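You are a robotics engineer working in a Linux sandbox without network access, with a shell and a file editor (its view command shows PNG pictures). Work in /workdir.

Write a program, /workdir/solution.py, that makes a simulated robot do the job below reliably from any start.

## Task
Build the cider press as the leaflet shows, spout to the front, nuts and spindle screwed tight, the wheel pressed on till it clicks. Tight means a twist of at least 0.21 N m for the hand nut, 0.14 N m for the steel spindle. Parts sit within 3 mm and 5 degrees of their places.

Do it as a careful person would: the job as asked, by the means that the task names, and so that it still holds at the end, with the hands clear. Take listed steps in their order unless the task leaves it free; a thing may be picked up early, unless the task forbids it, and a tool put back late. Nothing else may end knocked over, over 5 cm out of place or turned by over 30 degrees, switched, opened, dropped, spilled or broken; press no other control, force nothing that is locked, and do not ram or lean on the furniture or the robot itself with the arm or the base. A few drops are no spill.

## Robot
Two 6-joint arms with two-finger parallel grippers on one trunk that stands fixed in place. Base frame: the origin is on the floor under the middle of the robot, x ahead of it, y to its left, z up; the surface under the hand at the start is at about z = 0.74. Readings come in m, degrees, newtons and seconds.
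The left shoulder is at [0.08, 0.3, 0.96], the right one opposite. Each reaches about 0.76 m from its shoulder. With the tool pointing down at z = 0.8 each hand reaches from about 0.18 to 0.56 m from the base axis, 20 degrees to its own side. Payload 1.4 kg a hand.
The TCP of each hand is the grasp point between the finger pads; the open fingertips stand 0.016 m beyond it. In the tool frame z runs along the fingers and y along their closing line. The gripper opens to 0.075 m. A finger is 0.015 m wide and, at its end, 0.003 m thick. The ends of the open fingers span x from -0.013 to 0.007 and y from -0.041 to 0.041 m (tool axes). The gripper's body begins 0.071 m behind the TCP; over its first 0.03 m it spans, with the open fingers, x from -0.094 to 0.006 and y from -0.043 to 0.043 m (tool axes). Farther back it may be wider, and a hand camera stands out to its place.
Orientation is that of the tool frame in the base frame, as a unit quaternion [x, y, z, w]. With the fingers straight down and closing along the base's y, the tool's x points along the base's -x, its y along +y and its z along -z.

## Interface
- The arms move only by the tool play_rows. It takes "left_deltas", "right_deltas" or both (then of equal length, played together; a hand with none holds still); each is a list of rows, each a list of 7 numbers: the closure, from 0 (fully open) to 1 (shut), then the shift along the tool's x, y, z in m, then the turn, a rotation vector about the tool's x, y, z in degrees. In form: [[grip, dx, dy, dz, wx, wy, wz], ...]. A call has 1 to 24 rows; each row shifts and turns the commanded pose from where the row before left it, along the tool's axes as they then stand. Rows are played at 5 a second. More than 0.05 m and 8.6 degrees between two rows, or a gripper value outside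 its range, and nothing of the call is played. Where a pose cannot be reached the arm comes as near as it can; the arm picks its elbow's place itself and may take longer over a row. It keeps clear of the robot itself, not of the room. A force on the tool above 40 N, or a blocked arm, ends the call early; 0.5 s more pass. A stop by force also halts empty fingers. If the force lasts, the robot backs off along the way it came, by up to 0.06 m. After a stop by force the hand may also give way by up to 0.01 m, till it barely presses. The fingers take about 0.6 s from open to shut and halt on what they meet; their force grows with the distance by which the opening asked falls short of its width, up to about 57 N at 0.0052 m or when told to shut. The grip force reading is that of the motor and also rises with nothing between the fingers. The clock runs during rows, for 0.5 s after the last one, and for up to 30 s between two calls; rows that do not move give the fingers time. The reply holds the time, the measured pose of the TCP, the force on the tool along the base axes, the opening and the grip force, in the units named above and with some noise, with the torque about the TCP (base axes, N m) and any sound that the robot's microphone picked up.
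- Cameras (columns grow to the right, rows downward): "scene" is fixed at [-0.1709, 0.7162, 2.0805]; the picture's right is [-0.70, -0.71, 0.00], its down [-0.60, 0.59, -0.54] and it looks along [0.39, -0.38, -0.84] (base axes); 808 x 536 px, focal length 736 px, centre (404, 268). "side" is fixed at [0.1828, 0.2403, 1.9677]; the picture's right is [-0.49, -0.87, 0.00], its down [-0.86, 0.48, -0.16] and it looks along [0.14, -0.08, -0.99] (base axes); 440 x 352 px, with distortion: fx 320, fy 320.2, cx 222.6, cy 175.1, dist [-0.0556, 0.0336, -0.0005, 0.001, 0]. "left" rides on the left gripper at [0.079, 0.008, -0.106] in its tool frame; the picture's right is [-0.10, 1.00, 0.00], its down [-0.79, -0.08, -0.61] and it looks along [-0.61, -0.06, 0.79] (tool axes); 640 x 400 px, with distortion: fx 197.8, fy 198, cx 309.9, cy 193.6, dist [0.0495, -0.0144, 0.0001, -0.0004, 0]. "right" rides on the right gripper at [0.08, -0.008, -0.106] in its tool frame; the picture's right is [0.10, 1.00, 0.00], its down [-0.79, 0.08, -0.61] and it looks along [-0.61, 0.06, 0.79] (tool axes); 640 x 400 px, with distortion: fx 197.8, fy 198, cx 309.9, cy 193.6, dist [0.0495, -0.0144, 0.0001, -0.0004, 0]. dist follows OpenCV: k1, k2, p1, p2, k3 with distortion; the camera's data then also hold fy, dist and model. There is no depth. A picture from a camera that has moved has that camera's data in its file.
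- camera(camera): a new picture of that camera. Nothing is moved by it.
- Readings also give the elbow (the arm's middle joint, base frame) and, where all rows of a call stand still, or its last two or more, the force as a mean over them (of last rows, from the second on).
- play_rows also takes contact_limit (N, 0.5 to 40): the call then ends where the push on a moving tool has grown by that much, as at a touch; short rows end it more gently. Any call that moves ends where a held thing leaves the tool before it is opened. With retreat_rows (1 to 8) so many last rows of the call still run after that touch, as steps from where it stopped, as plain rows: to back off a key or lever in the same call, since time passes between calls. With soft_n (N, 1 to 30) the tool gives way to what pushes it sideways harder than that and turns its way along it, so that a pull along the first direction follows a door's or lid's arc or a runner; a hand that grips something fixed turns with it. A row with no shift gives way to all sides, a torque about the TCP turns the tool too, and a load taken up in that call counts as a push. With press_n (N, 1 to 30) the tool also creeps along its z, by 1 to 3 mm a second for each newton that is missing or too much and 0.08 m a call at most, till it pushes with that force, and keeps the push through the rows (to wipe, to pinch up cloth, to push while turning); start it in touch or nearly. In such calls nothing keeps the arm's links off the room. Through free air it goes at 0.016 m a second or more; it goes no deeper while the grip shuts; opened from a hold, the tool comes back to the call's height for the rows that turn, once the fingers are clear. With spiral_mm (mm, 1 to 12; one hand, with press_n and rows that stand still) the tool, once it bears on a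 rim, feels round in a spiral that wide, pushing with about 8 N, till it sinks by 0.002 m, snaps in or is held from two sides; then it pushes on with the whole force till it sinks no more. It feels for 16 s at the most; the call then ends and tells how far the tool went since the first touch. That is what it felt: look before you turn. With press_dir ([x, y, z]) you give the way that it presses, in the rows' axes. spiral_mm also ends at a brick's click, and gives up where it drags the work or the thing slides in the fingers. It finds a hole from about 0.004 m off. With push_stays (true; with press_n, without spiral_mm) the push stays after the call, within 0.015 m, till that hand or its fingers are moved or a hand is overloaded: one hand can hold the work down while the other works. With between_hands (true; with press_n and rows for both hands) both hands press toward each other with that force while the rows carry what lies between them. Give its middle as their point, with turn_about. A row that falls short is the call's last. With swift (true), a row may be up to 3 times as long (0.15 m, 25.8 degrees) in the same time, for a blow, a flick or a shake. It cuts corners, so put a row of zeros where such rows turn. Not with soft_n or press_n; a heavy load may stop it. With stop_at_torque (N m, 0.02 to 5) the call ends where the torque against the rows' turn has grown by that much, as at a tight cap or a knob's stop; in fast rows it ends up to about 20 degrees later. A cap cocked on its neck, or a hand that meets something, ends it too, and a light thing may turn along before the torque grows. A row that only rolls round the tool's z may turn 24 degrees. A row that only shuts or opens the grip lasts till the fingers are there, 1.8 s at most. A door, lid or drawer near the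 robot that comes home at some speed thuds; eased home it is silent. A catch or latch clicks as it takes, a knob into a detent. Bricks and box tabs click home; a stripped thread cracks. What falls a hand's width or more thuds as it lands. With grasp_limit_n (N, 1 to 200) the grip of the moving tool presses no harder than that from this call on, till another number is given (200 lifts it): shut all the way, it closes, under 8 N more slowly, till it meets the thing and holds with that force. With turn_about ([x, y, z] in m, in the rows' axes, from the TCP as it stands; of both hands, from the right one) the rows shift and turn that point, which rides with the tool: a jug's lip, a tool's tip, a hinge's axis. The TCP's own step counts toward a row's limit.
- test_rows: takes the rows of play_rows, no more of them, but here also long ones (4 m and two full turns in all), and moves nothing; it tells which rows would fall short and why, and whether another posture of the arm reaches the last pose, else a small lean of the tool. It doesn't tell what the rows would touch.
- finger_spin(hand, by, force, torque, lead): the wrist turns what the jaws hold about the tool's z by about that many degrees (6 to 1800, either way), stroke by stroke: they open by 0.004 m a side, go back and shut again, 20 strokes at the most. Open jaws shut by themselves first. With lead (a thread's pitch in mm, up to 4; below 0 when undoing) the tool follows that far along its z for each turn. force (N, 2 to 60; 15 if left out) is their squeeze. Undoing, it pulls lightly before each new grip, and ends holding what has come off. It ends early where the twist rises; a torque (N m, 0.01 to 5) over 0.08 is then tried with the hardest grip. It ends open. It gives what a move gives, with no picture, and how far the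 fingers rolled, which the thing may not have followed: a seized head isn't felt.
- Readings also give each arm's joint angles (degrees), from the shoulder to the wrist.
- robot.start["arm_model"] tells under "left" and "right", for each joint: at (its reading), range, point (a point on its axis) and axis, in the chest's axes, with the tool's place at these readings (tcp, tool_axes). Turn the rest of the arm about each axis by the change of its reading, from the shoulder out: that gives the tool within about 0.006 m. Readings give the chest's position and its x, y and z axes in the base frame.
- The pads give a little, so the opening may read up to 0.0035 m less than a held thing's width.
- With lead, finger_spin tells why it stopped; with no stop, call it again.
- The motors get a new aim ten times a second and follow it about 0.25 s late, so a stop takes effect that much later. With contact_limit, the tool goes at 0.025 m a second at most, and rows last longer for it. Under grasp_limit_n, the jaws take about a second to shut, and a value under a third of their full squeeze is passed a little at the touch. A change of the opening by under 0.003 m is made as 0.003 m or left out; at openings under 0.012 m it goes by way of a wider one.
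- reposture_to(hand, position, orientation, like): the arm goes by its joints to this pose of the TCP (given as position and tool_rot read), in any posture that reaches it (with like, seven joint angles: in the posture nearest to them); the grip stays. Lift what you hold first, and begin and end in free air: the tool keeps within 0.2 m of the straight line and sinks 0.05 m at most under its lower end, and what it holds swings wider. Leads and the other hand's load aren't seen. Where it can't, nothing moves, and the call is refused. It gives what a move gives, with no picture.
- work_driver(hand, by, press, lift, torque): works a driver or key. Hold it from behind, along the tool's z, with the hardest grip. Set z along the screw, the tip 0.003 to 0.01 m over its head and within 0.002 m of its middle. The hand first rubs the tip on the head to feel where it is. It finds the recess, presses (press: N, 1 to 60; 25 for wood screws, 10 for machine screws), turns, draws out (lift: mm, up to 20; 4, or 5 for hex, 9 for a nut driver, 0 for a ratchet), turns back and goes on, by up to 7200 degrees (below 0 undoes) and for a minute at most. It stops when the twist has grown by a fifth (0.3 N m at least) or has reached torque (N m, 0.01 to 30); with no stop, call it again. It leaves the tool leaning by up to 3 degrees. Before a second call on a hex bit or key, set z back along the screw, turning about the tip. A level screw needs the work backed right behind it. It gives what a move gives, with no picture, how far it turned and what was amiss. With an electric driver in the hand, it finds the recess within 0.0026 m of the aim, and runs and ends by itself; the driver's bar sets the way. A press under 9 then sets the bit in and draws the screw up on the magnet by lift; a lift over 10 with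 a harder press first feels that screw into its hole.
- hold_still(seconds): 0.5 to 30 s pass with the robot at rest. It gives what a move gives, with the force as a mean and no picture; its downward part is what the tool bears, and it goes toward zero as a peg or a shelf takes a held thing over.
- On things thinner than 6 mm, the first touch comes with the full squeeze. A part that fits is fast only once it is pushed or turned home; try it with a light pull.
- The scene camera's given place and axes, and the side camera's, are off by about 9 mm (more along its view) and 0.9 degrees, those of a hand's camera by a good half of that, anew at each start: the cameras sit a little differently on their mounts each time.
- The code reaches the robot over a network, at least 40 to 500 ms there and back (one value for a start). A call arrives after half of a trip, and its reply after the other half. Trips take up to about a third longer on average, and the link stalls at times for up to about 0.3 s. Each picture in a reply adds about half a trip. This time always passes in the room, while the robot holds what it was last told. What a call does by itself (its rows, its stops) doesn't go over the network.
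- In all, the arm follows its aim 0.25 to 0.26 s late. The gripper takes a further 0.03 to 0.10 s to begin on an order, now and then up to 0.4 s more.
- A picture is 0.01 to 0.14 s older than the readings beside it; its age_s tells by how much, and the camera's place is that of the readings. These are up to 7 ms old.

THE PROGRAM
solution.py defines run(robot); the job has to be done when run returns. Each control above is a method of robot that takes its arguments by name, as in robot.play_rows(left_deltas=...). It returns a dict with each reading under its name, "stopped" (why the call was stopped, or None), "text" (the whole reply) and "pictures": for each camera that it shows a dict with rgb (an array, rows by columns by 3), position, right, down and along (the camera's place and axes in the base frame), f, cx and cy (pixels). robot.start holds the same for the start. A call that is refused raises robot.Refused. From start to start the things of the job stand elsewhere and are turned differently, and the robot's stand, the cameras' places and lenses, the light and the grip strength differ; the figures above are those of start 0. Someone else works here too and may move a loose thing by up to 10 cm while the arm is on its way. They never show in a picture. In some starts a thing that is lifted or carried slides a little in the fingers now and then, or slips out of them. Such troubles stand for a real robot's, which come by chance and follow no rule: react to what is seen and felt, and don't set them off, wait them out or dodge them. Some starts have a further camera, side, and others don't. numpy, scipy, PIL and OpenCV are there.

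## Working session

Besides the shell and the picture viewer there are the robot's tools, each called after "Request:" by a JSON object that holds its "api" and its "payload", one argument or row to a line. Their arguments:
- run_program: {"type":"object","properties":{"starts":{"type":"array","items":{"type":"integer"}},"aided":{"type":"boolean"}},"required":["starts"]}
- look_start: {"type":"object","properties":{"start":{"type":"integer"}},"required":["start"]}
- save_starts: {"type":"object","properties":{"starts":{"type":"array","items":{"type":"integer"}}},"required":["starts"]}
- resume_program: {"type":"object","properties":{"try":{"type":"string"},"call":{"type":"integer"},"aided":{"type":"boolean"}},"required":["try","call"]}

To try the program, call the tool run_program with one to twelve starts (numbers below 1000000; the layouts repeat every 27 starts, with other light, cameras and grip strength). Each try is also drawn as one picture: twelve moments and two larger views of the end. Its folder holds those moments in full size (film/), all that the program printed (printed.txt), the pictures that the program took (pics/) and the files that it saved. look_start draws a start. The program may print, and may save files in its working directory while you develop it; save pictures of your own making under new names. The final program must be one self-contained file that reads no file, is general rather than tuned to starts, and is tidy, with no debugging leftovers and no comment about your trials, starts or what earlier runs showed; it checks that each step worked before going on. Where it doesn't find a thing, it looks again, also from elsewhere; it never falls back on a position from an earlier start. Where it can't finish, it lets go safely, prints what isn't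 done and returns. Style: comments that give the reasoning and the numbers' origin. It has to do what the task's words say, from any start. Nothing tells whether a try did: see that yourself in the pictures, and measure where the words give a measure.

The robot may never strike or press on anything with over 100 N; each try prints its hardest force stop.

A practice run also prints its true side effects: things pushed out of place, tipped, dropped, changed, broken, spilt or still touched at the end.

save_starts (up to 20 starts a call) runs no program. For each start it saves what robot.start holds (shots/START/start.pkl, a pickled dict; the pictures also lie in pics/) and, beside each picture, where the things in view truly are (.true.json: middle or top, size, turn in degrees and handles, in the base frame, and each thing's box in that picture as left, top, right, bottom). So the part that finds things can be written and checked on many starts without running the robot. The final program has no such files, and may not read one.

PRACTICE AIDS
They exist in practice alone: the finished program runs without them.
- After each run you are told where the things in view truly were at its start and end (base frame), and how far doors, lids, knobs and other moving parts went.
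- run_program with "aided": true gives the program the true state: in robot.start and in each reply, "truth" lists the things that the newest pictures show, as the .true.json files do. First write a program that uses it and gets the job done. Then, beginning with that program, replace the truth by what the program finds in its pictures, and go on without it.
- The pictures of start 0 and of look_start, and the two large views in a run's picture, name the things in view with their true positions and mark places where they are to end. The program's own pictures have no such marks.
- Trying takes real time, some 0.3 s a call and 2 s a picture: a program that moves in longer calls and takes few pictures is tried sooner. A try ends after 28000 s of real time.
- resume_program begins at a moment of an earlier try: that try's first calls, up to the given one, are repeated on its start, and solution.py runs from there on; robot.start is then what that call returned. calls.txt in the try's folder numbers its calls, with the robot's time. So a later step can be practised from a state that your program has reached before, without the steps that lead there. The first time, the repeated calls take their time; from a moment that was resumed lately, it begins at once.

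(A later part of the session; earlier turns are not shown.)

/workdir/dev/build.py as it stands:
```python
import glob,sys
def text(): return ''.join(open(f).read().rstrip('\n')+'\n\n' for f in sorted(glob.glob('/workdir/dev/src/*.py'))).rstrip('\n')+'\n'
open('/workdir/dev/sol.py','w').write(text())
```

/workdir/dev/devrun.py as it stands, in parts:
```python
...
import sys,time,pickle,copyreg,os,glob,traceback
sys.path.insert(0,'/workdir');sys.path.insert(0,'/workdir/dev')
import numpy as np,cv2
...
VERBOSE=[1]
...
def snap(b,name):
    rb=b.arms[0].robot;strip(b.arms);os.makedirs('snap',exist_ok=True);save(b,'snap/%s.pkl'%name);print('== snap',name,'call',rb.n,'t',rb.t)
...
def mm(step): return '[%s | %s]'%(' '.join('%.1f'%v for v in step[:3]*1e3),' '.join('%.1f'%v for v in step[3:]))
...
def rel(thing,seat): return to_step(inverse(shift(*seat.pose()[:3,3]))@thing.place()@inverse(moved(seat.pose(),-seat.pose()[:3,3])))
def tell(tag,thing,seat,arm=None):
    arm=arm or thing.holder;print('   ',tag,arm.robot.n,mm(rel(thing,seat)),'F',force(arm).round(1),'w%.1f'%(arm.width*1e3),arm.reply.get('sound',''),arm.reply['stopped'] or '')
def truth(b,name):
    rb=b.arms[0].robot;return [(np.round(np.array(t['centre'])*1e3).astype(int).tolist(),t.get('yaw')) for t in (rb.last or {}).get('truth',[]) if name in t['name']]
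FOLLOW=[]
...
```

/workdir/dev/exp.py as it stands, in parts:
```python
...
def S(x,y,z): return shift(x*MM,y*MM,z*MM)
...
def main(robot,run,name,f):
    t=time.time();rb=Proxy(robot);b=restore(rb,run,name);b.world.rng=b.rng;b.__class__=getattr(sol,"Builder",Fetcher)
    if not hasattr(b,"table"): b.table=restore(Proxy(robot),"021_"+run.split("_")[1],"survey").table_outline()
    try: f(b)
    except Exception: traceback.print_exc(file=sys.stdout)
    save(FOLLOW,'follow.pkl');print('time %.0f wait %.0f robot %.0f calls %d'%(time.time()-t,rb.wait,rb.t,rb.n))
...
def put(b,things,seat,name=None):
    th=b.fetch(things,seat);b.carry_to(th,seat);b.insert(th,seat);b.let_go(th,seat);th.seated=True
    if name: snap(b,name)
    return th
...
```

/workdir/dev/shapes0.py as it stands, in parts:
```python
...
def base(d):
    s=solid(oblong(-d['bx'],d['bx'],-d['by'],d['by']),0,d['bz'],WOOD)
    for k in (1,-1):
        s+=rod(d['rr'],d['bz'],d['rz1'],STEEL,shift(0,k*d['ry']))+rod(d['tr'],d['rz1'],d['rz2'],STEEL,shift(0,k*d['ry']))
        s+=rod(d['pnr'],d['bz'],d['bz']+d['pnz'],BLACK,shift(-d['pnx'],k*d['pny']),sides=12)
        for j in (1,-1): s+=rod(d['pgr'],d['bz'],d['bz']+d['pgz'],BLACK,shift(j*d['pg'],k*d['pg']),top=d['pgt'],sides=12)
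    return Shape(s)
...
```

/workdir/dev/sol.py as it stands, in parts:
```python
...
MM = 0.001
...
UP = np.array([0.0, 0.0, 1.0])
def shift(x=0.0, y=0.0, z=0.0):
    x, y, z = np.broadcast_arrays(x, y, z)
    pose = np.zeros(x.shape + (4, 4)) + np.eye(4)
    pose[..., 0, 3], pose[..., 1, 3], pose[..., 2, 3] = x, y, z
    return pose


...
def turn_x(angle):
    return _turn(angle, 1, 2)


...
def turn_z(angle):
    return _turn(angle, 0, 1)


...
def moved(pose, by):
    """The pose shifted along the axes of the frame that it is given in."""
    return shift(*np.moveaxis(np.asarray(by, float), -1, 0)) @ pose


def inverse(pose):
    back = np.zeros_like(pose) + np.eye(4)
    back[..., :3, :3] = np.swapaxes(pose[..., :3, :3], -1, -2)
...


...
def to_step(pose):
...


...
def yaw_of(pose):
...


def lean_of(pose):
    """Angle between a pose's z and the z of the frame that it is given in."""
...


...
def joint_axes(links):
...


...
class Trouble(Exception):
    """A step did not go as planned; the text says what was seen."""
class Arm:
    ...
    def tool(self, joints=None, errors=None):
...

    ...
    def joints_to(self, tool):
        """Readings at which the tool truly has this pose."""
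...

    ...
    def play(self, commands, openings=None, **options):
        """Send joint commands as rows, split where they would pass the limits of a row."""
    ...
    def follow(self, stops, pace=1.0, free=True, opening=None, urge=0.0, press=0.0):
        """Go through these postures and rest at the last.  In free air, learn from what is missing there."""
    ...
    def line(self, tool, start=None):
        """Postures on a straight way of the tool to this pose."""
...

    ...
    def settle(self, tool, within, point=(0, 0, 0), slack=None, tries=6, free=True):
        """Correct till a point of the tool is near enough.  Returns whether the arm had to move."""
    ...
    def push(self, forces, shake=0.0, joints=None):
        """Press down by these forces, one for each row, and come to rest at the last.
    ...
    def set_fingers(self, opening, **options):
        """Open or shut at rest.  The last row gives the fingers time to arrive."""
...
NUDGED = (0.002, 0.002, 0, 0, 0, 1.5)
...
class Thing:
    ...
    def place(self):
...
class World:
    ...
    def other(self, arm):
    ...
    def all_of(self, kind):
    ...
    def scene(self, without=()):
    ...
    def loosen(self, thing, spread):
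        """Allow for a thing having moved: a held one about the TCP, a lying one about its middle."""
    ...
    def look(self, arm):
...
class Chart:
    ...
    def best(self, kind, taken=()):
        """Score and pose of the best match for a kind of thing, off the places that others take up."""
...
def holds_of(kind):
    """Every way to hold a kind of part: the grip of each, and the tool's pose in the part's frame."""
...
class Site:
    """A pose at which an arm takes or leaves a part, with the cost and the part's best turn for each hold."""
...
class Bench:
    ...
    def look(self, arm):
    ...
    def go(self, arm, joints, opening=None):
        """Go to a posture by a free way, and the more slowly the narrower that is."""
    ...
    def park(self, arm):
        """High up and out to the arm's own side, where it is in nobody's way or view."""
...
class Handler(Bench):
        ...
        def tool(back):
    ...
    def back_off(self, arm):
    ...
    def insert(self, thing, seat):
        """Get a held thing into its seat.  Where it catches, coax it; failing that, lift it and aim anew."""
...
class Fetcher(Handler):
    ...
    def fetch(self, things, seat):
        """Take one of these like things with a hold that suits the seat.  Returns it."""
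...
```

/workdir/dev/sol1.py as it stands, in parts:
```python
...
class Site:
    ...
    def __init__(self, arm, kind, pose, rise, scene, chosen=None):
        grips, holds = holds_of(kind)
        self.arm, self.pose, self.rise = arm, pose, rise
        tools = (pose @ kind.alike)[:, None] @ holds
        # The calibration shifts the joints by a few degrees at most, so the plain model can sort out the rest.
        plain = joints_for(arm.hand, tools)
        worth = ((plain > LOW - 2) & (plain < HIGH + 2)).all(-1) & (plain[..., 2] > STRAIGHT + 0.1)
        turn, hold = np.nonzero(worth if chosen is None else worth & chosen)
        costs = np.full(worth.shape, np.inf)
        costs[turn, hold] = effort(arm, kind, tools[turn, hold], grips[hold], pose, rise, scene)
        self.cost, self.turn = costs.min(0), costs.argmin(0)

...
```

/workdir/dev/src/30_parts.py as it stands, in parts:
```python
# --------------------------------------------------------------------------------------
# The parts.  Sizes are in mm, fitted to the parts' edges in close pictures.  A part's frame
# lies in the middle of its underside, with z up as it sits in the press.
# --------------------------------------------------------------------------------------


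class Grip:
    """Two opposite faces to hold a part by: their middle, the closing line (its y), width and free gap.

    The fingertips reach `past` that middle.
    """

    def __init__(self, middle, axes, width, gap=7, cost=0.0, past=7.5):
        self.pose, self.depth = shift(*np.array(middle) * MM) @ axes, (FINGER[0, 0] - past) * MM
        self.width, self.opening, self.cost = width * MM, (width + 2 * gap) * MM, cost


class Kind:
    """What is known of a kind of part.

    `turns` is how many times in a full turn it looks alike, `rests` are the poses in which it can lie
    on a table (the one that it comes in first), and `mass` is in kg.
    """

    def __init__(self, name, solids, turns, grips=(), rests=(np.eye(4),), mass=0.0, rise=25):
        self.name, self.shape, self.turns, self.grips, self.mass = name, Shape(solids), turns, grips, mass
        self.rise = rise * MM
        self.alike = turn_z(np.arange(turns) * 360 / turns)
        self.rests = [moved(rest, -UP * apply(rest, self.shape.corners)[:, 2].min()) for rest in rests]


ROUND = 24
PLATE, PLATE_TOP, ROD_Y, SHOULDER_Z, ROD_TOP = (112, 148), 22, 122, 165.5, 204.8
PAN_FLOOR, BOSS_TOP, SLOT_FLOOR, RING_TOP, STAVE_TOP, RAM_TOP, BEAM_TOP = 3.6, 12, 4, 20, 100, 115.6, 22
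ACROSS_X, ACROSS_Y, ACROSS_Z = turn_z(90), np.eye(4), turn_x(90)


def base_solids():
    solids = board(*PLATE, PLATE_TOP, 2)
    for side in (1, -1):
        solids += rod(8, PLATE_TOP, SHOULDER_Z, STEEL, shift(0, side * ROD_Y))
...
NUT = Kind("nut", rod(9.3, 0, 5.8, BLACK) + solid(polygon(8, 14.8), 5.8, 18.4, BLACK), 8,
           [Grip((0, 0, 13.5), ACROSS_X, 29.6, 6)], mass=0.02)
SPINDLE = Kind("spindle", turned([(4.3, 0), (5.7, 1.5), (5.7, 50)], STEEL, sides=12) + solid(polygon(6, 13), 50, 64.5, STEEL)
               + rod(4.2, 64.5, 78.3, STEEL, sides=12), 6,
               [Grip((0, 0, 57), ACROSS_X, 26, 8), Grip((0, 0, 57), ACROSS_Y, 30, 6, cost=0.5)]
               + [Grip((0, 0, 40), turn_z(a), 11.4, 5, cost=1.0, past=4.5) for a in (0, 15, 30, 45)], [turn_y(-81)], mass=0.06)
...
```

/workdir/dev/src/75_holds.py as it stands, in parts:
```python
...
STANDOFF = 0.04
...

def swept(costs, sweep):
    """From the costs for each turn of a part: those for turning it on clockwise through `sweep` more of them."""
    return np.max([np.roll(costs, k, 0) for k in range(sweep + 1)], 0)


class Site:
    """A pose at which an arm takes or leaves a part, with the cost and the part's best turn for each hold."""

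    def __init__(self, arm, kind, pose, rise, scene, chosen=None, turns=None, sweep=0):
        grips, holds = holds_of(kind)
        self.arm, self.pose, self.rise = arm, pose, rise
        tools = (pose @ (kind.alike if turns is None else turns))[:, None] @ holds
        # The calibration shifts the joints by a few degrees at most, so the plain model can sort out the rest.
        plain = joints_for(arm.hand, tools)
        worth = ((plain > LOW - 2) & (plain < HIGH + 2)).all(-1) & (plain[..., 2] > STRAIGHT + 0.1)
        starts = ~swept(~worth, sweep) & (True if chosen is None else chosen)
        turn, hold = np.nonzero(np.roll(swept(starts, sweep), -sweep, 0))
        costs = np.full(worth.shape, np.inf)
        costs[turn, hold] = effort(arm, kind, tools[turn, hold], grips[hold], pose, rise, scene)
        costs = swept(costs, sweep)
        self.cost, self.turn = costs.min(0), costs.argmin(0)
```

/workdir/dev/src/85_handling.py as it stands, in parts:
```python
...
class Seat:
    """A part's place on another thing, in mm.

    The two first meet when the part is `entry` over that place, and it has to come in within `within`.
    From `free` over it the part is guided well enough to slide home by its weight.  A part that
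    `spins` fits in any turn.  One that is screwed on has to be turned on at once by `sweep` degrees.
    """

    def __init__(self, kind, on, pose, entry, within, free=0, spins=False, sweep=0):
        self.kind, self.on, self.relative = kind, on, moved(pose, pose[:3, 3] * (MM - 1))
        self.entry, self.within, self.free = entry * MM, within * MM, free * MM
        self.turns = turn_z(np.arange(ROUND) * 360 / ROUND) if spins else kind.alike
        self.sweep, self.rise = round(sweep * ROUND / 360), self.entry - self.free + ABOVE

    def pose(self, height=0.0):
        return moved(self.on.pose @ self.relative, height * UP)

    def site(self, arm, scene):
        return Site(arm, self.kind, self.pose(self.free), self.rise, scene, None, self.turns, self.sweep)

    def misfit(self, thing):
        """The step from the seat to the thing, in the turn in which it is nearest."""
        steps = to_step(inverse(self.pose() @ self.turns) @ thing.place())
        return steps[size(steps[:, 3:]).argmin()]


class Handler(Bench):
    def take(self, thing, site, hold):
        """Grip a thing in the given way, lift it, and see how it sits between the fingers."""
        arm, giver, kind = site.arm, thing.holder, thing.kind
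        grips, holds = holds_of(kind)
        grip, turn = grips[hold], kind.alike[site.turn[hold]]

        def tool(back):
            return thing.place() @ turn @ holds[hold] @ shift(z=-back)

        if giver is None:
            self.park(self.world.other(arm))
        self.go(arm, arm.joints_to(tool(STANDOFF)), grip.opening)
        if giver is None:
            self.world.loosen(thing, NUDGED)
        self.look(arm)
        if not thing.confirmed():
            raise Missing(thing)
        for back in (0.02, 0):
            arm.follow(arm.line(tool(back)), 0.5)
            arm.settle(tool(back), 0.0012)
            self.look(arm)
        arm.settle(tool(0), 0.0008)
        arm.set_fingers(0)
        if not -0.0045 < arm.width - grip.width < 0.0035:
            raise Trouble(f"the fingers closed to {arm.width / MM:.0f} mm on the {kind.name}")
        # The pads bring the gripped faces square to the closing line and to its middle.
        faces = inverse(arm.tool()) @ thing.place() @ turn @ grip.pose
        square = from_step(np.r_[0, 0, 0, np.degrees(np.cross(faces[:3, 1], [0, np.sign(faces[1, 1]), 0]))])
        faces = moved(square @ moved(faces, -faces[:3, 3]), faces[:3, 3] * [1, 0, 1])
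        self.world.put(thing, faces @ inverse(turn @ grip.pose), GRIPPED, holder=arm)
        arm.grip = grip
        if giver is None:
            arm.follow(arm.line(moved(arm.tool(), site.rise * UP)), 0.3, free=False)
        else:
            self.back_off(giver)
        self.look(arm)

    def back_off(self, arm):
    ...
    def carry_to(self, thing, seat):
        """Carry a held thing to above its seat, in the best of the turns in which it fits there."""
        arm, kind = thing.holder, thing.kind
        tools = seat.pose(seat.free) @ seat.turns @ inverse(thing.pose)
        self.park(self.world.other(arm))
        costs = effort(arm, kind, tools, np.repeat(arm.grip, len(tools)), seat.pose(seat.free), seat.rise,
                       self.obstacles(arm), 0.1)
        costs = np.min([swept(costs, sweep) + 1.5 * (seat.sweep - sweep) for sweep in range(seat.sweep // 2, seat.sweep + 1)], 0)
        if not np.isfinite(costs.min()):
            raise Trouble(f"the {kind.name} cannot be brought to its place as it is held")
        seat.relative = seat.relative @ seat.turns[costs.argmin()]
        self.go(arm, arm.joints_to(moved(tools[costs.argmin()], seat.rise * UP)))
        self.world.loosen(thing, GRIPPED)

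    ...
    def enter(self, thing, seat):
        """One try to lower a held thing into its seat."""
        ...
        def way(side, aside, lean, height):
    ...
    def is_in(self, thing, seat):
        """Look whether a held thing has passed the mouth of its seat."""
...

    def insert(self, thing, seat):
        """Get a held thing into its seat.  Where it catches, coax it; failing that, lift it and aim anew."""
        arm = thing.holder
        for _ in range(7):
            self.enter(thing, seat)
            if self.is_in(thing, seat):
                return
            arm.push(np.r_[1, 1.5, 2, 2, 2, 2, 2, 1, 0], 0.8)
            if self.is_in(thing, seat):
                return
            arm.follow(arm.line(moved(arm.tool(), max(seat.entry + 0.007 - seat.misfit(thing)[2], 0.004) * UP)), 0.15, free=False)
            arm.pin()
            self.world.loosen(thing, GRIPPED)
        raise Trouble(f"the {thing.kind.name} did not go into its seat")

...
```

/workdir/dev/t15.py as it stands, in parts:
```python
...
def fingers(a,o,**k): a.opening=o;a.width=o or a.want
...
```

```bash
cd /workdir; cat > solution.py <<'E'
import sys; sys.path.insert(0,'/workdir/dev')
from exp import *
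def tq(arm): return np.array(arm.reply[arm.hand+'_torque'])
def f(b):
    w=b.world;VERBOSE[0]=0;base=b.base;arm=b.arms[0];th=arm.held
    pose=moved(turn_z(yaw_of(th.place())),(base.pose@S(0,-122,194.5))[:3,3])
    w.put(th,pose,SEATED,on=base);b.back_off(arm);b.look(arm)
    low=moved(th.pose,-.007*UP);best=None
    for sweep in (3,2,1):
        for a in b.arms:
            s=Site(a,NUT,low,.007,w.scene([th]),None,None,sweep);print(sweep,a.hand,s.cost.min(),lean_of(holds_of(NUT)[1][s.cost.argmin()]@turn_x(180)))
            c=s.cost.min()+3/sweep
            if best is None or c<best[0]: best=c,s,sweep
    _,site,sweep=best;k=site.cost.argmin();hold=holds_of(NUT)[1][k];arm=site.arm;P=th.pose@NUT.alike[site.turn[k]];L=45*sweep
    b.park(w.other(arm));b.go(arm,arm.joints_to(P@hold@shift(z=-STANDOFF)),.048);b.look(arm);P=th.pose@NUT.alike[site.turn[k]]
    arm.follow(arm.line(P@hold),.5);arm.settle(P@hold,.001);b.look(arm);arm.settle(P@hold,.001)
    b.P,b.hold,b.L,b.arm=P,hold,L,arm;snap(b,'nut_ready')
    yaws=np.linspace(0,L,1+L//7)[1:];z=0
    for n in range(26):
        arm.set_fingers(0,grasp_limit_n=10);w0=arm.width;Q=moved(P,z*UP)
        arm.follow(arm.joints_to(Q@turn_z(-yaws)@hold),1,free=False)
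        off=to_step(inverse(Q@turn_z(-L))@arm.tool()@inverse(hold));T=tq(arm);w1=arm.width;snd=arm.reply['text'].split('\n')[-1][:60]
        arm.set_fingers(.048);arm.follow(arm.joints_to(Q@turn_z(yaws-L)@hold),1)
        w.loosen(th,(0,0,.0005,0,0,5));th.pose=th.pose@turn_z(0);b.look(arm);z=(th.pose-P)[2,3]
        print(n,arm.robot.n,'w %.1f %.1f'%(w0*1e3,w1*1e3),mm(off),T,'z %.1f'%(z*1e3),truth(b,'nut')[0],snd)
        snap(b,'s%d'%n)
        if off[5]>1.3: break
def run(robot): main(robot,'027_start0','nut_turned',f)
E
```

```text
(no output)
```

Request:
{"api": "resume_program", "payload": {
  "try": "027_start0",
  "call": 669,
  "aided": true
}}

```text
start 0: the program ran to its end; ended at 1437 s after 144 calls; force stops 0; side effects: none; picture: runs/028_start0/film.png
truly, at the start (base frame, m): juice pan middle [0.39, 0.422, 0.752], turned -180.0 degrees; slotted ring middle [0.616, 0.355, 0.75], turned 120.0 degrees; oak stave middle [0.299, -0.105, 0.798], turned -90.0 degrees; oak stave middle [0.299, -0.159, 0.798], turned -90.0 degrees; oak stave middle [0.299, -0.213, 0.798], turned -90.0 degrees; oak stave middle [0.299, -0.267, 0.798], turned -90.0 degrees; oak stave middle [0.349, -0.105, 0.798], turned -90.0 degrees; oak stave middle [0.349, -0.159, 0.798], turned -90.0 degrees; oak stave middle [0.349, -0.213, 0.798], turned -90.0 degrees; oak stave middle [0.349, -0.267, 0.798], turned -90.0 degrees; top hoop middle [0.537, -0.157, 0.749], turned 26.0 degrees; wooden ram middle [0.461, -0.354, 0.798], turned 89.0 degrees; cross beam middle [0.311, 0.08, 0.751], turned -94.0 degrees; hand nut middle [0.329, 0.549, 0.749], turned -113.0 degrees; hand nut middle [0.392, 0.281, 0.749], turned -89.0 degrees; steel spindle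 middle [0.298, -0.366, 0.751], turned -77.0 degrees
truly, at the end (base frame, m): juice pan middle [0.48, 0.101, 0.774], turned -90.0 degrees; slotted ring middle [0.497, 0.101, 0.776], turned 90.0 degrees; oak stave middle [0.539, 0.143, 0.82], turned -45.0 degrees; oak stave middle [0.454, 0.058, 0.82], turned -45.0 degrees; oak stave middle [0.539, 0.058, 0.82], turned -135.0 degrees; oak stave middle [0.497, 0.041, 0.82], turned 180.0 degrees; oak stave middle [0.557, 0.101, 0.82], turned -90.0 degrees; oak stave middle [0.497, 0.161, 0.82], turned 0.0 degrees; oak stave middle [0.437, 0.1, 0.82], turned -90.0 degrees; oak stave middle [0.454, 0.143, 0.82], turned -135.0 degrees; top hoop middle [0.496, 0.1, 0.867], turned 0.0 degrees; wooden ram middle [0.496, 0.1, 0.832], turned 165.0 degrees; cross beam middle [0.494, 0.1, 0.916], turned 90.0 degrees; hand nut middle [0.495, -0.022, 0.936], turned 158.0 degrees; hand nut middle [0.392, 0.281, 0.749], turned -89.0 degrees; steel spindle middle [0.298, -0.366, 0.751], turned -77.0 degrees
4 [1.1 -0.0 -2.1 | -0.2 0.5 0.8] [-0.03  0.09  0.03] z -4.3 ([495, -22, 939], -97.0) chest axes: [[1.0, 0.0, 0.0], [0.0, 1.0, 0.0], [0.0, 0.0, 1.
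== snap s13 call 753 t 1280.0
14 758 w 29.4 29.4 [1.5 1.6 -2.7 | 0.2 0.6 0.7] [0.01 0.08 0.07] z -4.6 ([495, -22, 939], 174.0) chest axes: [[1.0, 0.0, 0.0], [0.0, 1.0, 0.0], [0.0, 0.0, 1.
== snap s14 call 758 t 1292.7
15 763 w 29.4 29.4 [1.0 0.3 -1.5 | -0.2 0.5 0.6] [-0.01  0.    0.07] z -5.0 ([495, -22, 939], 84.0) chest axes: [[1.0, 0.0, 0.0], [0.0, 1.0, 0.0], [0.0, 0.0, 1.
== snap s15 call 763 t 1305.7
16 768 w 29.3 29.3 [1.1 0.9 -0.5 | -0.2 0.7 0.9] [-0.02  0.03  0.05] z -5.2 ([495, -22, 938], -6.0) chest axes: [[1.0, 0.0, 0.0], [0.0, 1.0, 0.0], [0.0, 0.0, 1.
== snap s16 call 768 t 1319.2
17 773 w 29.4 29.4 [1.6 1.4 -1.9 | -0.1 0.7 0.8] [0.06 0.15 0.03] z -5.5 ([495, -22, 938], -94.0) chest axes: [[1.0, 0.0, 0.0], [0.0, 1.0, 0.0], [0.0, 0.0, 1.
== snap s17 call 773 t 1332.2
18 778 w 29.8 29.6 [0.7 -0.2 -2.9 | 0.1 0.5 0.6] [0.   0.09 0.02] z -5.9 ([495, -22, 938], 175.0) chest axes: [[1.0, 0.0, 0.0], [0.0, 1.0, 0.0], [0.0, 0.0, 1.
== snap s18 call 778 t 1345.8
19 783 w 29.8 29.4 [0.7 0.7 -2.5 | 0.1 0.8 0.8] [-0.02  0.14  0.01] z -6.2 ([495, -22, 937], 85.0) chest axes: [[1.0, 0.0, 0.0], [0.0, 1.0, 0.0], [0.0, 0.0, 1.
== snap s19 call 783 t 1359.0
20 788 w 29.4 29.4 [2.0 0.1 -2.7 | -0.5 0.6 0.7] [0.   0.15 0.04] z -6.5 ([495, -22, 937], -6.0) chest axes: [[1.0, 0.0, -0.0001], [0.0, 1.0, 0.0], [0.0001, 
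== snap s20 call 788 t 1372.3
21 793 w 29.4 29.4 [1.0 0.7 -2.6 | -0.1 0.7 0.8] [-0.02 -0.01  0.02] z -6.8 ([495, -22, 937], -96.0) chest axes: [[1.0, 0.0, 0.0], [0.0, 1.0, 0.0], [0.0, 0.0, 1.
== snap s21 call 793 t 1385.3
22 798 w 29.4 29.4 [1.6 0.3 -1.8 | 0.0 0.6 1.0] [0.06 0.18 0.09] z -6.9 ([495, -22, 937], 174.0) chest axes: [[1.0, 0.0, 0.0], [0.0, 1.0, 0.0], [0.0, 0.0, 1.
== snap s22 call 798 t 1398.8
23 803 w 29.4 31.0 [1.4 -2.1 -2.3 | -0.2 0.2 0.8] [-0.03  0.15  0.09] z -7.0 ([495, -22, 936], 158.0) chest axes: [[1.0, 0.0, -0.0001], [0.0, 1.0, 0.0], [0.0001, 
== snap s23 call 803 t 1411.5
24 808 w 31.4 31.2 [1.5 -1.4 -1.2 | -0.1 0.4 0.6] [-0.03  0.15  0.06] z -7.1 ([495, -22, 936], 158.0) chest axes: [[1.0, 0.0, -0.0001], [0.0, 1.0, 0.0], [0.0001, 
== snap s24 call 808 t 1424.3
25 813 w 31.0 31.2 [1.1 -4.2 -1.4 | -0.5 0.3 0.4] [-0.03  0.09  0.07] z -7.2 ([495, -22, 936], 158.0) chest axes: [[1.0, 0.0, -0.0001], [0.0, 1.0, 0.0001], [0.000
== snap s25 call 813 t 1437.1
time 354 wait 349 robot 1437 calls 813
```

```bash
cd /workdir; cat > solution.py <<'E'
import sys; sys.path.insert(0,'/workdir/dev')
from exp import *
def tq(arm): return np.array(arm.reply[arm.hand+'_torque'])
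def extra(arm): return [l for l in arm.reply['text'].split('\n') if not l.startswith(('left_','right_','chest','t:'))]
def f(b):
    w=b.world;VERBOSE[0]=0;arm=b.arms[b.arms.index(b.arm)];P=moved(b.P,-.007*UP)@turn_z(-16);hold=b.hold
    arm.follow(arm.line(P@hold),.5);arm.settle(P@hold,.001);arm.set_fingers(0,grasp_limit_n=200);print(arm.width,truth(b,'nut')[0]);snap(b,'gripped')
    P=arm.tool()@inverse(hold);j0=arm.joints
    for a in list(np.arange(1,12))+list(range(12,70,3)):
        j=arm.joints_to(P@turn_z(-a)@hold);way=np.sign(j-j0)
        c=arm.aim(j,way);arm.play([c]*4);T=tq(arm);e=extra(arm);off=to_step(inverse(P)@arm.tool()@inverse(hold))
        links=arm.links();ax,pl=joint_axes(links);Jz=ax[:,2];sp=STIFFNESS*(j-arm.joints)
        wr=np.linalg.solve(np.c_[np.cross(ax,P[:3,3]-pl),ax],sp)
        b.look(arm);print(a,arm.robot.n,mm(off),'T',T,'mine',wr,'w%.1f'%(arm.width*1e3),truth(b,'nut')[0],e)
def run(robot): main(robot,'028_start0','s23',f)
E
```

```text
(no output)
```

Request:
{"api": "resume_program", "payload": {
  "try": "028_start0",
  "call": 803,
  "aided": true
}}

```text
start 0: the program ran to its end; ended at 1419 s after 4 calls; force stops 0; side effects: cp nut1 is still touched; picture: runs/029_start0/film.png
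truly, at the start (base frame, m): juice pan middle [0.39, 0.422, 0.752], turned -180.0 degrees; slotted ring middle [0.616, 0.355, 0.75], turned 120.0 degrees; oak stave middle [0.299, -0.105, 0.798], turned -90.0 degrees; oak stave middle [0.299, -0.159, 0.798], turned -90.0 degrees; oak stave middle [0.299, -0.213, 0.798], turned -90.0 degrees; oak stave middle [0.299, -0.267, 0.798], turned -90.0 degrees; oak stave middle [0.349, -0.105, 0.798], turned -90.0 degrees; oak stave middle [0.349, -0.159, 0.798], turned -90.0 degrees; oak stave middle [0.349, -0.213, 0.798], turned -90.0 degrees; oak stave middle [0.349, -0.267, 0.798], turned -90.0 degrees; top hoop middle [0.537, -0.157, 0.749], turned 26.0 degrees; wooden ram middle [0.461, -0.354, 0.798], turned 89.0 degrees; cross beam middle [0.311, 0.08, 0.751], turned -94.0 degrees; hand nut middle [0.329, 0.549, 0.749], turned -113.0 degrees; hand nut middle [0.392, 0.281, 0.749], turned -89.0 degrees; steel spindle middle [0.298, -0.366, 0.751], turned -77.0 degrees
truly, at the end (base frame, m): juice pan middle [0.48, 0.101, 0.774], turned -90.0 degrees; slotted ring middle [0.497, 0.101, 0.776], turned 90.0 degrees; oak stave middle [0.539, 0.143, 0.82], turned -45.0 degrees; oak stave middle [0.454, 0.058, 0.82], turned -45.0 degrees; oak stave middle [0.539, 0.058, 0.82], turned -135.0 degrees; oak stave middle [0.497, 0.041, 0.82], turned 180.0 degrees; oak stave middle [0.557, 0.101, 0.82], turned -90.0 degrees; oak stave middle [0.497, 0.161, 0.82], turned 0.0 degrees; oak stave middle [0.437, 0.1, 0.82], turned -90.0 degrees; oak stave middle [0.454, 0.143, 0.82], turned -135.0 degrees; top hoop middle [0.496, 0.1, 0.867], turned 0.0 degrees; wooden ram middle [0.496, 0.1, 0.832], turned 165.0 degrees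; cross beam middle [0.494, 0.1, 0.916], turned 90.0 degrees; hand nut middle [0.495, -0.022, 0.937], turned 158.0 degrees; hand nut middle [0.392, 0.281, 0.749], turned -89.0 degrees; steel spindle middle [0.298, -0.366, 0.751], turned -77.0 degrees
Traceback (most recent call last):
  File "/workdir/dev/exp.py", line 16, in main
    try: f(b)
         ~^^^
  File "solution.py", line 7, in f
    arm.follow(arm.line(P@hold),.5);arm.settle(P@hold,.001);arm.set_fingers(0,grasp_limit_n=200);print(arm.width,truth(b,'nut')[0]);snap(b,'gripped')
                                                                                                                 ~~~~~~~~~~~~~~^^^
IndexError: list index out of range
time 6 wait 6 robot 1419 calls 807
```

```bash
cd /workdir; cat runs/029_start0/printed.txt | cut -c1-200 | head -20
```

```text
Traceback (most recent call last):
  File "/workdir/dev/exp.py", line 16, in main
    try: f(b)
         ~^^^
  File "solution.py", line 7, in f
    arm.follow(arm.line(P@hold),.5);arm.settle(P@hold,.001);arm.set_fingers(0,grasp_limit_n=200);print(arm.width,truth(b,'nut')[0]);snap(b,'gripped')
                                                                                                                 ~~~~~~~~~~~~~~^^^
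IndexError: list index out of range
time 6 wait 6 robot 1419 calls 807
```

```bash
cd /workdir; sed -i "s/print(arm.width,truth(b,'nut')\[0\]);/print(arm.width);/" solution.py
```

```text
(no output)
```

Request:
{"api": "resume_program", "payload": {
  "try": "028_start0",
  "call": 803,
  "aided": true
}}

```text
start 0: the program ran to its end; ended at 1478 s after 68 calls; force stops 0; side effects: cp nut1 is still touched; picture: runs/030_start0/film.png
truly, at the start (base frame, m): juice pan middle [0.39, 0.422, 0.752], turned -180.0 degrees; slotted ring middle [0.616, 0.355, 0.75], turned 120.0 degrees; oak stave middle [0.299, -0.105, 0.798], turned -90.0 degrees; oak stave middle [0.299, -0.159, 0.798], turned -90.0 degrees; oak stave middle [0.299, -0.213, 0.798], turned -90.0 degrees; oak stave middle [0.299, -0.267, 0.798], turned -90.0 degrees; oak stave middle [0.349, -0.105, 0.798], turned -90.0 degrees; oak stave middle [0.349, -0.159, 0.798], turned -90.0 degrees; oak stave middle [0.349, -0.213, 0.798], turned -90.0 degrees; oak stave middle [0.349, -0.267, 0.798], turned -90.0 degrees; top hoop middle [0.537, -0.157, 0.749], turned 26.0 degrees; wooden ram middle [0.461, -0.354, 0.798], turned 89.0 degrees; cross beam middle [0.311, 0.08, 0.751], turned -94.0 degrees; hand nut middle [0.329, 0.549, 0.749], turned -113.0 degrees; hand nut middle [0.392, 0.281, 0.749], turned -89.0 degrees; steel spindle middle [0.298, -0.366, 0.751], turned -77.0 degrees
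truly, at the end (base frame, m): juice pan middle [0.48, 0.101, 0.774], turned -90.0 degrees; slotted ring middle [0.497, 0.101, 0.776], turned 90.0 degrees; oak stave middle [0.539, 0.058, 0.82], turned -135.0 degrees; oak stave middle [0.497, 0.041, 0.82], turned 180.0 degrees; oak stave middle [0.557, 0.101, 0.82], turned -90.0 degrees; oak stave middle [0.497, 0.161, 0.82], turned 0.0 degrees; oak stave middle [0.437, 0.1, 0.82], turned -90.0 degrees; oak stave middle [0.454, 0.143, 0.82], turned -135.0 degrees; top hoop middle [0.496, 0.1, 0.867], turned 0.0 degrees; wooden ram middle [0.496, 0.1, 0.832], turned 165.0 degrees; cross beam middle [0.495, 0.1, 0.916], turned 90.0 degrees; hand nut middle [0.495, -0.022, 0.936], turned 101.0 degrees; hand nut middle [0.392, 0.281, 0.749], turned -89.0 degrees; steel spindle middle [0.298, -0.366, 0.751], turned -77.0 degrees; hand wheel middle [0.435, 0.614, 0.752], turned -109.0 degrees; stave holder middle [0.324, -0.186, 0.755], turned -90.0 degrees
110.0]"]
36 849 [-1.0 0.2 -0.2 | -0.2 0.3 -32.3] T [ 0.53 -0.4   1.19] mine [ 4.89  2.24  1.35 -0.09  1.12 -1.27] w29.1 ([495, -22, 936], 127.0) ["left joints allow a turn about the tool's z of: [120.0, -120.0]"]
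39 851 [-1.0 0.5 -0.1 | -0.3 0.4 -35.0] T [ 0.47 -0.38  1.31] mine [ 9.27 -0.44  3.23  0.74  2.33 -1.38] w29.1 ([495, -22, 936], 124.0) ["left joints allow a turn about the tool's z of: [110.0, -120.0]"]
42 853 [-0.9 0.5 -0.4 | -0.2 0.5 -37.6] T [ 0.56 -0.24  1.33] mine [10.46 -0.82  3.7   0.95  2.61 -1.56] w29.1 ([495, -22, 936], 122.0) ["left joints allow a turn about the tool's z of: [110.0, -120.0]"]
45 855 [-0.8 0.6 -0.2 | -0.2 0.7 -40.3] T [ 0.54 -0.17  1.35] mine [14.83 -3.36  5.56  1.83  3.76 -1.83] w29.1 ([495, -22, 936], 119.0) ["left joints allow a turn about the tool's z of: [110.0, -120.0]"]
48 857 [-1.0 0.4 -0.3 | -0.4 0.9 -42.9] T [0.52 0.06 1.43] mine [20.37 -6.27  8.1   2.95  5.23 -2.25] w29.1 ([495, -22, 936], 117.0) ["left joints allow a turn about the tool's z of: [110.0, -130.0]"]
51 859 [-1.0 0.4 -0.4 | -0.6 1.3 -45.2] T [0.46 0.05 1.45] mine [27.35 -9.82 11.15  4.36  7.01 -2.89] w29.3 ([495, -22, 936], 114.0) ["left joints allow a turn about the tool's z of: [100.0, -130.0]"]
54 861 [-0.7 0.5 -0.2 | -0.7 1.3 -48.0] T [0.38 0.06 1.55] mine [ 33.54 -12.81  13.58   5.55   8.54  -3.53] w29.3 ([495, -22, 936], 112.0) ["left joints allow a turn about the tool's z of: [100.0, -130.0]"]
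57 863 [-0.8 0.4 -0.1 | -0.4 1.2 -50.8] T [0.41 0.12 1.51] mine [ 33.67 -11.97  13.39   5.5    8.45  -3.9 ] w29.4 ([495, -22, 936], 110.0) ["left joints allow a turn about the tool's z of: [100.0, -140.0]"]
60 865 [-1.0 0.5 -0.0 | -0.4 1.1 -53.8] T [0.44 0.24 1.52] mine [ 36.44 -12.64  14.35   5.98   9.06  -4.43] w29.6 ([495, -22, 936], 108.0) ["left joints allow a turn about the tool's z of: [90.0, -140.0]"]
63 867 [-0.7 0.4 -0.1 | 0.1 0.9 -56.8] T [0.48 0.24 1.51] mine [ 33.89 -10.72  13.06   5.45   8.3   -4.54] w29.8 ([495, -22, 936], 106.0) ["left joints allow a turn about the tool's z of: [90.0, -140.0]"]
66 869 [-0.4 0.5 -0.0 | 0.3 0.7 -59.9] T [0.5  0.2  1.55] mine [ 33.96 -10.11  12.78   5.37   8.23  -4.84] w29.9 ([495, -22, 936], 103.0) ["left joints allow a turn about the tool's z of: [90.0, -150.0]"]
69 871 [-0.1 0.7 0.1 | 0.4 0.7 -62.7] T [0.52 0.19 1.5 ] mine [ 41.47 -12.93  15.71   6.77   9.99  -5.99] w30.1 ([495, -22, 936], 102.0) ["left joints allow a turn about the tool's z of: [90.0, -150.0]"]
time 138 wait 133 robot 1477 calls 871
```

```bash
cd /workdir; cat runs/030_start0/printed.txt | cut -c1-200 | head -20
```

```text
0.029
== snap gripped call 809 t 1421.8
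1 811 [-0.3 0.3 0.4 | -0.2 0.2 -0.5] T [ 0.24 -0.04  0.3 ] mine [ 1.85 -0.94  0.7   0.24  0.52  0.03] w29.0 ([495, -22, 937], 158.0) ["left joints allow a turn about the tool's z of: [150.0, -80.0]"]
2 813 [-1.5 0.9 -0.2 | -0.4 0.1 -1.2] T [ 0.26 -0.26  0.35] mine [ 1.2   1.35  0.39 -0.21  0.28 -0.37] w29.0 ([495, -22, 937], 157.0) ["left joints allow a turn about the tool's z of: [150.0, -90.0]"]
3 815 [-1.5 0.8 -0.1 | -0.5 0.1 -2.4] T [ 0.23 -0.33  0.36] mine [ 3.12 -1.01  1.53  0.28  0.98  0.01] w29.0 ([495, -22, 937], 156.0) ["left joints allow a turn about the tool's z of: [150.0, -90.0]"]
4 817 [-1.5 0.9 -0.1 | -0.6 0.2 -3.4] T [ 0.28 -0.26  0.36] mine [ 5.47 -3.53  2.84  0.83  1.79  0.38] w29.0 ([495, -22, 937], 155.0) ["left joints allow a turn about the tool's z of: [150.0, -90.0]"]
5 819 [-1.4 0.7 -0.1 | -0.6 0.2 -4.2] T [0.61 0.26 0.65] mine [ 4.04 -1.7   1.97  0.45  1.26  0.06] w29.0 ([495, -22, 936], 154.0) ["left joints allow a turn about the tool's z of: [150.0, -90.0]"]
6 821 [-1.5 0.8 -0.2 | -0.5 -0.0 -4.8] T [ 0.21 -0.39  0.53] mine [ 0.53  2.93 -0.07 -0.53  0.02 -0.68] w29.0 ([495, -22, 936], 154.0) ["left joints allow a turn about the tool's z of: [150.0, -90.0]"
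7 823 [-1.5 0.7 -0.2 | -0.5 0.1 -6.1] T [ 0.26 -0.38  0.51] mine [ 1.58  1.17  0.62 -0.15  0.41 -0.38] w29.0 ([495, -22, 936], 153.0) ["left joints allow a turn about the tool's z of: [140.0, -90.0]"]
8 825 [-1.4 0.9 -0.2 | -0.6 0.0 -7.1] T [ 0.41 -0.27  0.53] mine [ 3.66 -0.81  1.7   0.27  1.11 -0.11] w29.0 ([495, -22, 936], 151.0) ["left joints allow a turn about the tool's z of: [140.0, -90.0]"]
9 827 [-1.4 1.1 -0.2 | -0.5 0.0 -8.3] T [ 0.44 -0.26  0.51] mine [ 3.63 -1.07  1.66  0.33  1.09 -0.05] w29.0 ([495, -22, 936], 150.0) ["left joints allow a turn about the tool's z of: [140.0, -90.0]"]
10 829 [-1.4 1.0 -0.2 | -0.6 -0.0 -9.3] T [ 0.44 -0.26  0.61] mine [ 4.34 -1.54  2.06  0.44  1.34 -0.02] w29.0 ([495, -22, 936], 149.0) ["left joints allow a turn about the tool's z of: [140.0, -90.0]
11 831 [-1.5 0.9 -0.3 | -0.5 0.0 -9.9] T [ 0.27 -0.42  0.58] mine [ 1.95  1.29  0.69 -0.17  0.49 -0.44] w29.0 ([495, -22, 936], 149.0) ["left joints allow a turn about the tool's z of: [140.0, -90.0]"
12 833 [-1.3 1.0 -0.3 | -0.5 -0.0 -10.8] T [ 0.45 -0.22  0.63] mine [ 2.39  1.11  0.86 -0.12  0.62 -0.45] w29.0 ([495, -22, 936], 148.0) ["left joints allow a turn about the tool's z of: [140.0, -100.
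15 835 [-1.3 1.0 -0.2 | -0.7 0.1 -13.6] T [ 0.45 -0.17  0.7 ] mine [ 5.47 -1.5   2.42  0.52  1.6  -0.23] w29.0 ([495, -22, 936], 145.0) ["left joints allow a turn about the tool's z of: [140.0, -100.0
18 837 [-1.1 0.6 -0.3 | -0.8 0.2 -16.0] T [ 0.39 -0.2   0.78] mine [ 6.01 -1.32  2.69  0.55  1.74 -0.4 ] w29.0 ([495, -22, 936], 143.0) ["left joints allow a turn about the tool's z of: [130.0, -100.0
21 839 [-1.4 0.5 -0.3 | -0.7 0.3 -18.8] T [ 0.43 -0.27  0.84] mine [ 6.19 -1.02  2.75  0.53  1.77 -0.52] w29.0 ([495, -22, 936], 140.0) ["left joints allow a turn about the tool's z of: [130.0, -100.0
24 841 [-1.4 0.8 -0.4 | -0.7 0.3 -21.4] T [ 0.38 -0.28  0.92] mine [ 7.4  -1.08  3.09  0.62  2.05 -0.7 ] w29.0 ([495, -22, 936], 137.0) ["left joints allow a turn about the tool's z of: [130.0, -110.0
27 843 [-1.3 0.6 -0.4 | -0.7 0.2 -24.0] T [ 0.4  -0.31  1.02] mine [ 6.56  0.37  2.53  0.31  1.74 -0.95] w29.0 ([495, -22, 936], 135.0) ["left joints allow a turn about the tool's z of: [120.0, -110.0
30 845 [-1.2 0.2 -0.2 | -0.6 0.3 -26.9] T [ 0.43 -0.43  1.12] mine [ 6.25  0.36  2.39  0.34  1.64 -0.98] w29.0 ([495, -22, 936], 132.0) ["left joints allow a turn about the tool's z of: [120.0, -110.0
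```

```bash
cd /workdir/dev
python - <<'E'
p='src/75_holds.py';s=open(p).read()
a=s.index('def swept');b=s.index('class Site')
s=s[:a]+s[b:]
s=s.replace(", turns=None, sweep=0):",", turns=None):")
s=s.replace("""        starts = ~swept(~worth, sweep) & (True if chosen is None else chosen)
        turn, hold = np.nonzero(np.roll(swept(starts, sweep), -sweep, 0))""","        turn, hold = np.nonzero(worth if chosen is None else worth & chosen)")
s=s.replace("""        costs = np.full(worth.shape, np.inf)
        costs[turn, hold] =""","""        self.costs = np.full(worth.shape, np.inf)
        self.costs[turn, hold] =""").replace("        costs = swept(costs, sweep)\n        self.cost, self.turn = costs.min(0), costs.argmin(0)","        self.cost, self.turn = self.costs.min(0), self.costs.argmin(0)")
open(p,'w').write(s)
p='src/85_handling.py';s=open(p).read()
s=s.replace("""  A part that
    `spins` fits in any turn.  One that is screwed on has to be turned on at once by `sweep` degrees.""","""  A part that
    `spins` fits in any turn.""").replace(", spins=False, sweep=0):",", spins=False):").replace("self.sweep, self.rise = round(sweep * ROUND / 360), self.entry","self.rise = self.entry").replace(", self.turns, self.sweep)",", self.turns)")
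s=s.replace("        costs = np.min([swept(costs, sweep) + 1.5 * (seat.sweep - sweep) for sweep in range(seat.sweep // 2, seat.sweep + 1)], 0)\n","")
s=s.replace('''    def take(self, thing, site, hold):
        """Grip a thing in the given way, lift it, and see how it sits between the fingers."""
        arm, giver, kind = site.arm, thing.holder, thing.kind
        grips, holds = holds_of(kind)
        grip, turn = grips[hold], kind.alike[site.turn[hold]]

        def tool(back):
            return thing.place() @ turn @ holds[hold] @ shift(z=-back)

        if giver is None:
            self.park(self.world.other(arm))
        self.go(arm, arm.joints_to(tool(STANDOFF)), grip.opening)
        if giver is None:
            self.world.loosen(thing, NUDGED)
''','''    def reach_for(self, thing, arm, grip, hold):
        """Bring the open fingers round a thing, looking on the way.  `hold` is the tool's pose in its frame."""

        def tool(back):
            return thing.place() @ hold @ shift(z=-back)

        if thing.holder is None:
            self.park(self.world.other(arm))
        self.go(arm, arm.joints_to(tool(STANDOFF)), grip.opening)
        if thing.holder is None and not thing.seated:
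            self.world.loosen(thing, NUDGED)
''')
s=s.replace('''        arm.settle(tool(0), 0.0008)
        arm.set_fingers(0)
        if not -0.0045 < arm.width - grip.width < 0.0035:
            raise Trouble(f"the fingers closed to {arm.width / MM:.0f} mm on the {kind.name}")
''','''        arm.settle(tool(0), 0.0008)
        arm.grip = grip

    def shut_on(self, thing, arm, force=200):
        arm.set_fingers(0, grasp_limit_n=force)
        if not -0.0045 < arm.width - arm.grip.width < 0.0035:
            raise Trouble(f"the fingers closed to {arm.width / MM:.0f} mm on the {thing.kind.name}")

    def take(self, thing, site, hold):
        """Grip a thing in the given way, lift it, and see how it sits between the fingers."""
        arm, giver, kind = site.arm, thing.holder, thing.kind
        grips, holds = holds_of(kind)
        grip, turn = grips[hold], kind.alike[site.turn[hold]]
        self.reach_for(thing, arm, grip, turn @ holds[hold])
        self.shut_on(thing, arm)
''').replace("GRIPPED, holder=arm)\n        arm.grip = grip\n","GRIPPED, holder=arm)\n")
s=s.replace('''            arm.push(np.r_[1, 1.5, 2, 2, 2, 2, 2, 1, 0], 0.8)
''','''            self.coax(thing)
''')
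s=s.replace('''    def insert(self''','''    def coax(self, thing):
        """Rub a thing that has caught round in a widening spiral with a light push, so that it finds its way in."""
        arm, turns = thing.holder, np.linspace(0, 1, 21)[1:]
        radii = 0.0022 * np.minimum(np.minimum(2.5 * turns, 1), 8 * (1 - turns))
        tools = moved(arm.tool(), turn_z(900 * turns)[:, :3, 0] * radii[:, None] - 0.003 * turns[:, None] * UP)
        arm.follow(arm.joints_to(tools), 0.05, free=False, press=1.5)
        arm.push([0.7, 0])

    def insert(self''')
open(p,'w').write(s)
p='src/30_parts.py';s=open(p).read()
s=s.replace("ACROSS_X, 29.6, 6)]","ACROSS_X, 29.6, 8)]").replace("ACROSS_X, 26, 8), Grip((0, 0, 57)","ACROSS_X, 26, 9), Grip((0, 0, 57)")
open(p,'w').write(s)
open('src/88_screwing.py','w').write('''# --------------------------------------------------------------------------------------
# Screwing.  An upright tool does not reach the threads, so the leaning hand swings round them.
# --------------------------------------------------------------------------------------

# A grip of 25 N slips at about 0.5 N m, so a stroke that runs into the seat does no harm.
RUNNING_GRIP = 25
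# How far a part on its thread may be off what a stroke should have made of it.
STROKE = (0.0001, 0.0001, 0.0004, 0.1, 0.1, 3)


class Screwer(Fetcher):
    def best_stroke(self, thing, travel):
        """The arm, hold and length for strokes that can go on till the part has sunk by `travel`."""
        kind, (grips, holds), strokes = thing.kind, holds_of(thing.kind), []
        for arm in self.arms:
            site = Site(arm, kind, moved(thing.pose, -travel * UP), travel, self.world.scene([thing]), grips == grips[0])
            costs = site.costs
            # A stroke ends on a like turn of the part, so that the next grip meets two flats again.
            for count in range(1, 1 + kind.turns * 135 // 360):
                costs = np.maximum(site.costs, np.roll(costs, 1, 0))
                turn, hold = np.unravel_index(costs.argmin(), costs.shape)
                length = count * 360 / kind.turns
                strokes.append((costs.min() + 200 / length, arm, kind.alike[turn] @ holds[hold], length))
        cost, arm, hold, length = min(strokes, key=lambda stroke: stroke[0])
        if not np.isfinite(cost):
            raise Trouble(f"no hand can turn the {kind.name}")
        return arm, hold, length

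    def screw(self, thing, home, pitch, tight):
        """Turn a part down its thread to this height on the base, and on till it resists with `tight` N m."""

        def to_go():
            return (inverse(self.base.pose) @ thing.pose)[2, 3] - home

        def arc(start, end):
            yaws = np.linspace(start, end, 2 + int(abs(end - start) / 7))[1:]
            return arm.joints_to(thing.pose @ turn_z(-yaws) @ shift(z=-pitch * yaws / 360 * (end > start)) @ hold)

        arm, hold, length = self.best_stroke(thing, max(to_go(), 0.001))
        self.reach_for(thing, arm, thing.kind.grips[0], hold)
        lead, yaw = pitch * length / 360, yaw_of(inverse(self.base.pose) @ thing.pose)
        print("strokes", arm.hand, length, lean_of(hold @ turn_x(180)))
        for stroke in range(int(max(to_go(), 0) / lead + 900 / length)):
            # A picture tells the height to about 0.5 mm.  Near the seat the twist is felt every 7.5 degrees.
            near = to_go() < lead + 0.0008
            self.shut_on(thing, arm, 200 if near else RUNNING_GRIP)
            for start, end in itertools.pairwise(np.linspace(0, length, 1 + (round(length / 7.5) if near else 1))):
                arm.follow(arc(start, end), free=False, press=1.5 * (stroke < 3))
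                twist = arm.reply[arm.hand + "_torque"][2]
                self.report("turn %d %.1f %.2f %.1f" % (stroke, end, twist, to_go() / MM), thing, None, arm)
                if near and twist > tight:
                    arm.push([0, 0])
                    thing.pose = thing.pose @ turn_z(-end) @ shift(z=-pitch * end / 360)
                    self.back_off(arm)
                    return
            arm.set_fingers(arm.grip.opening)
            thing.pose = thing.pose @ shift(z=-lead)
            arm.follow(arc(length, 0))
            self.world.loosen(thing, STROKE)
            self.look(arm)
        raise Trouble(f"the {thing.kind.name} did not get tight")
''')
p='devrun.py';s=open(p).read()
s=s.replace("arm.robot.n,mm(rel(thing,seat))","arm.robot.n,mm(rel(thing,seat)) if seat else ''")
s=s.replace("(rb.last or {}).get('truth',[]) if name in t['name']]","(rb.last or {}).get('truth',[]) if name in t['name']] or [None]")
open(p,'w').write(s)
p='exp.py';s=open(p).read()
s=s.replace('getattr(sol,"Builder",Fetcher)','getattr(sol,"Builder",Screwer)')
open(p,'w').write(s)
E
python build.py; cd ..; cat > solution.py <<'E'
import sys; sys.path.insert(0,'/workdir/dev')
from exp import *
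def f(b):
    w=b.world;VERBOSE[0]=0;base=b.base;arm=b.arm;arm.grip=NUT.grips[0]
    th=max(w.all_of(NUT),key=lambda t:t.pose[2,3]);th.seated=True
    arm.follow(arm.line(arm.tool()@shift(z=-STANDOFF)),.5)
    b.screw(th,.1875,.00125,.45);b.look(arm);print(truth(b,'nut'));snap(b,'nut1')
    VERBOSE[0]=1
    seat=Seat(NUT,base,shift(0,122,194.5),10.5,.7,0,True)
    th=put(b,[t for t in w.all_of(NUT) if not t.seated],seat,'nut2_on');print(truth(b,'nut'))
    VERBOSE[0]=0
    b.screw(th,.1875,.00125,.45);b.look(arm);print(truth(b,'nut'));snap(b,'nut2')
    VERBOSE[0]=1
    seat=Seat(SPINDLE,base,shift(0,0,177.5),10,.7,0,True)
    th=b.fetch(w.all_of(SPINDLE),seat);arm=th.holder;print('held',mm(to_step(th.pose)),arm.width);b.carry_to(th,seat);snap(b,'sp_above');print('tilt',lean_of(arm.tool()@turn_x(180)),arm.joints)
    b.enter(th,seat);b.is_in(th,seat);print(truth(b,'spindle'));snap(b,'sp_in');b.coax(th);b.is_in(th,seat);print(truth(b,'spindle'));snap(b,'sp_coaxed')
def run(robot): main(robot,'028_start0','s20',f)
E
```

```text
(no output)
```

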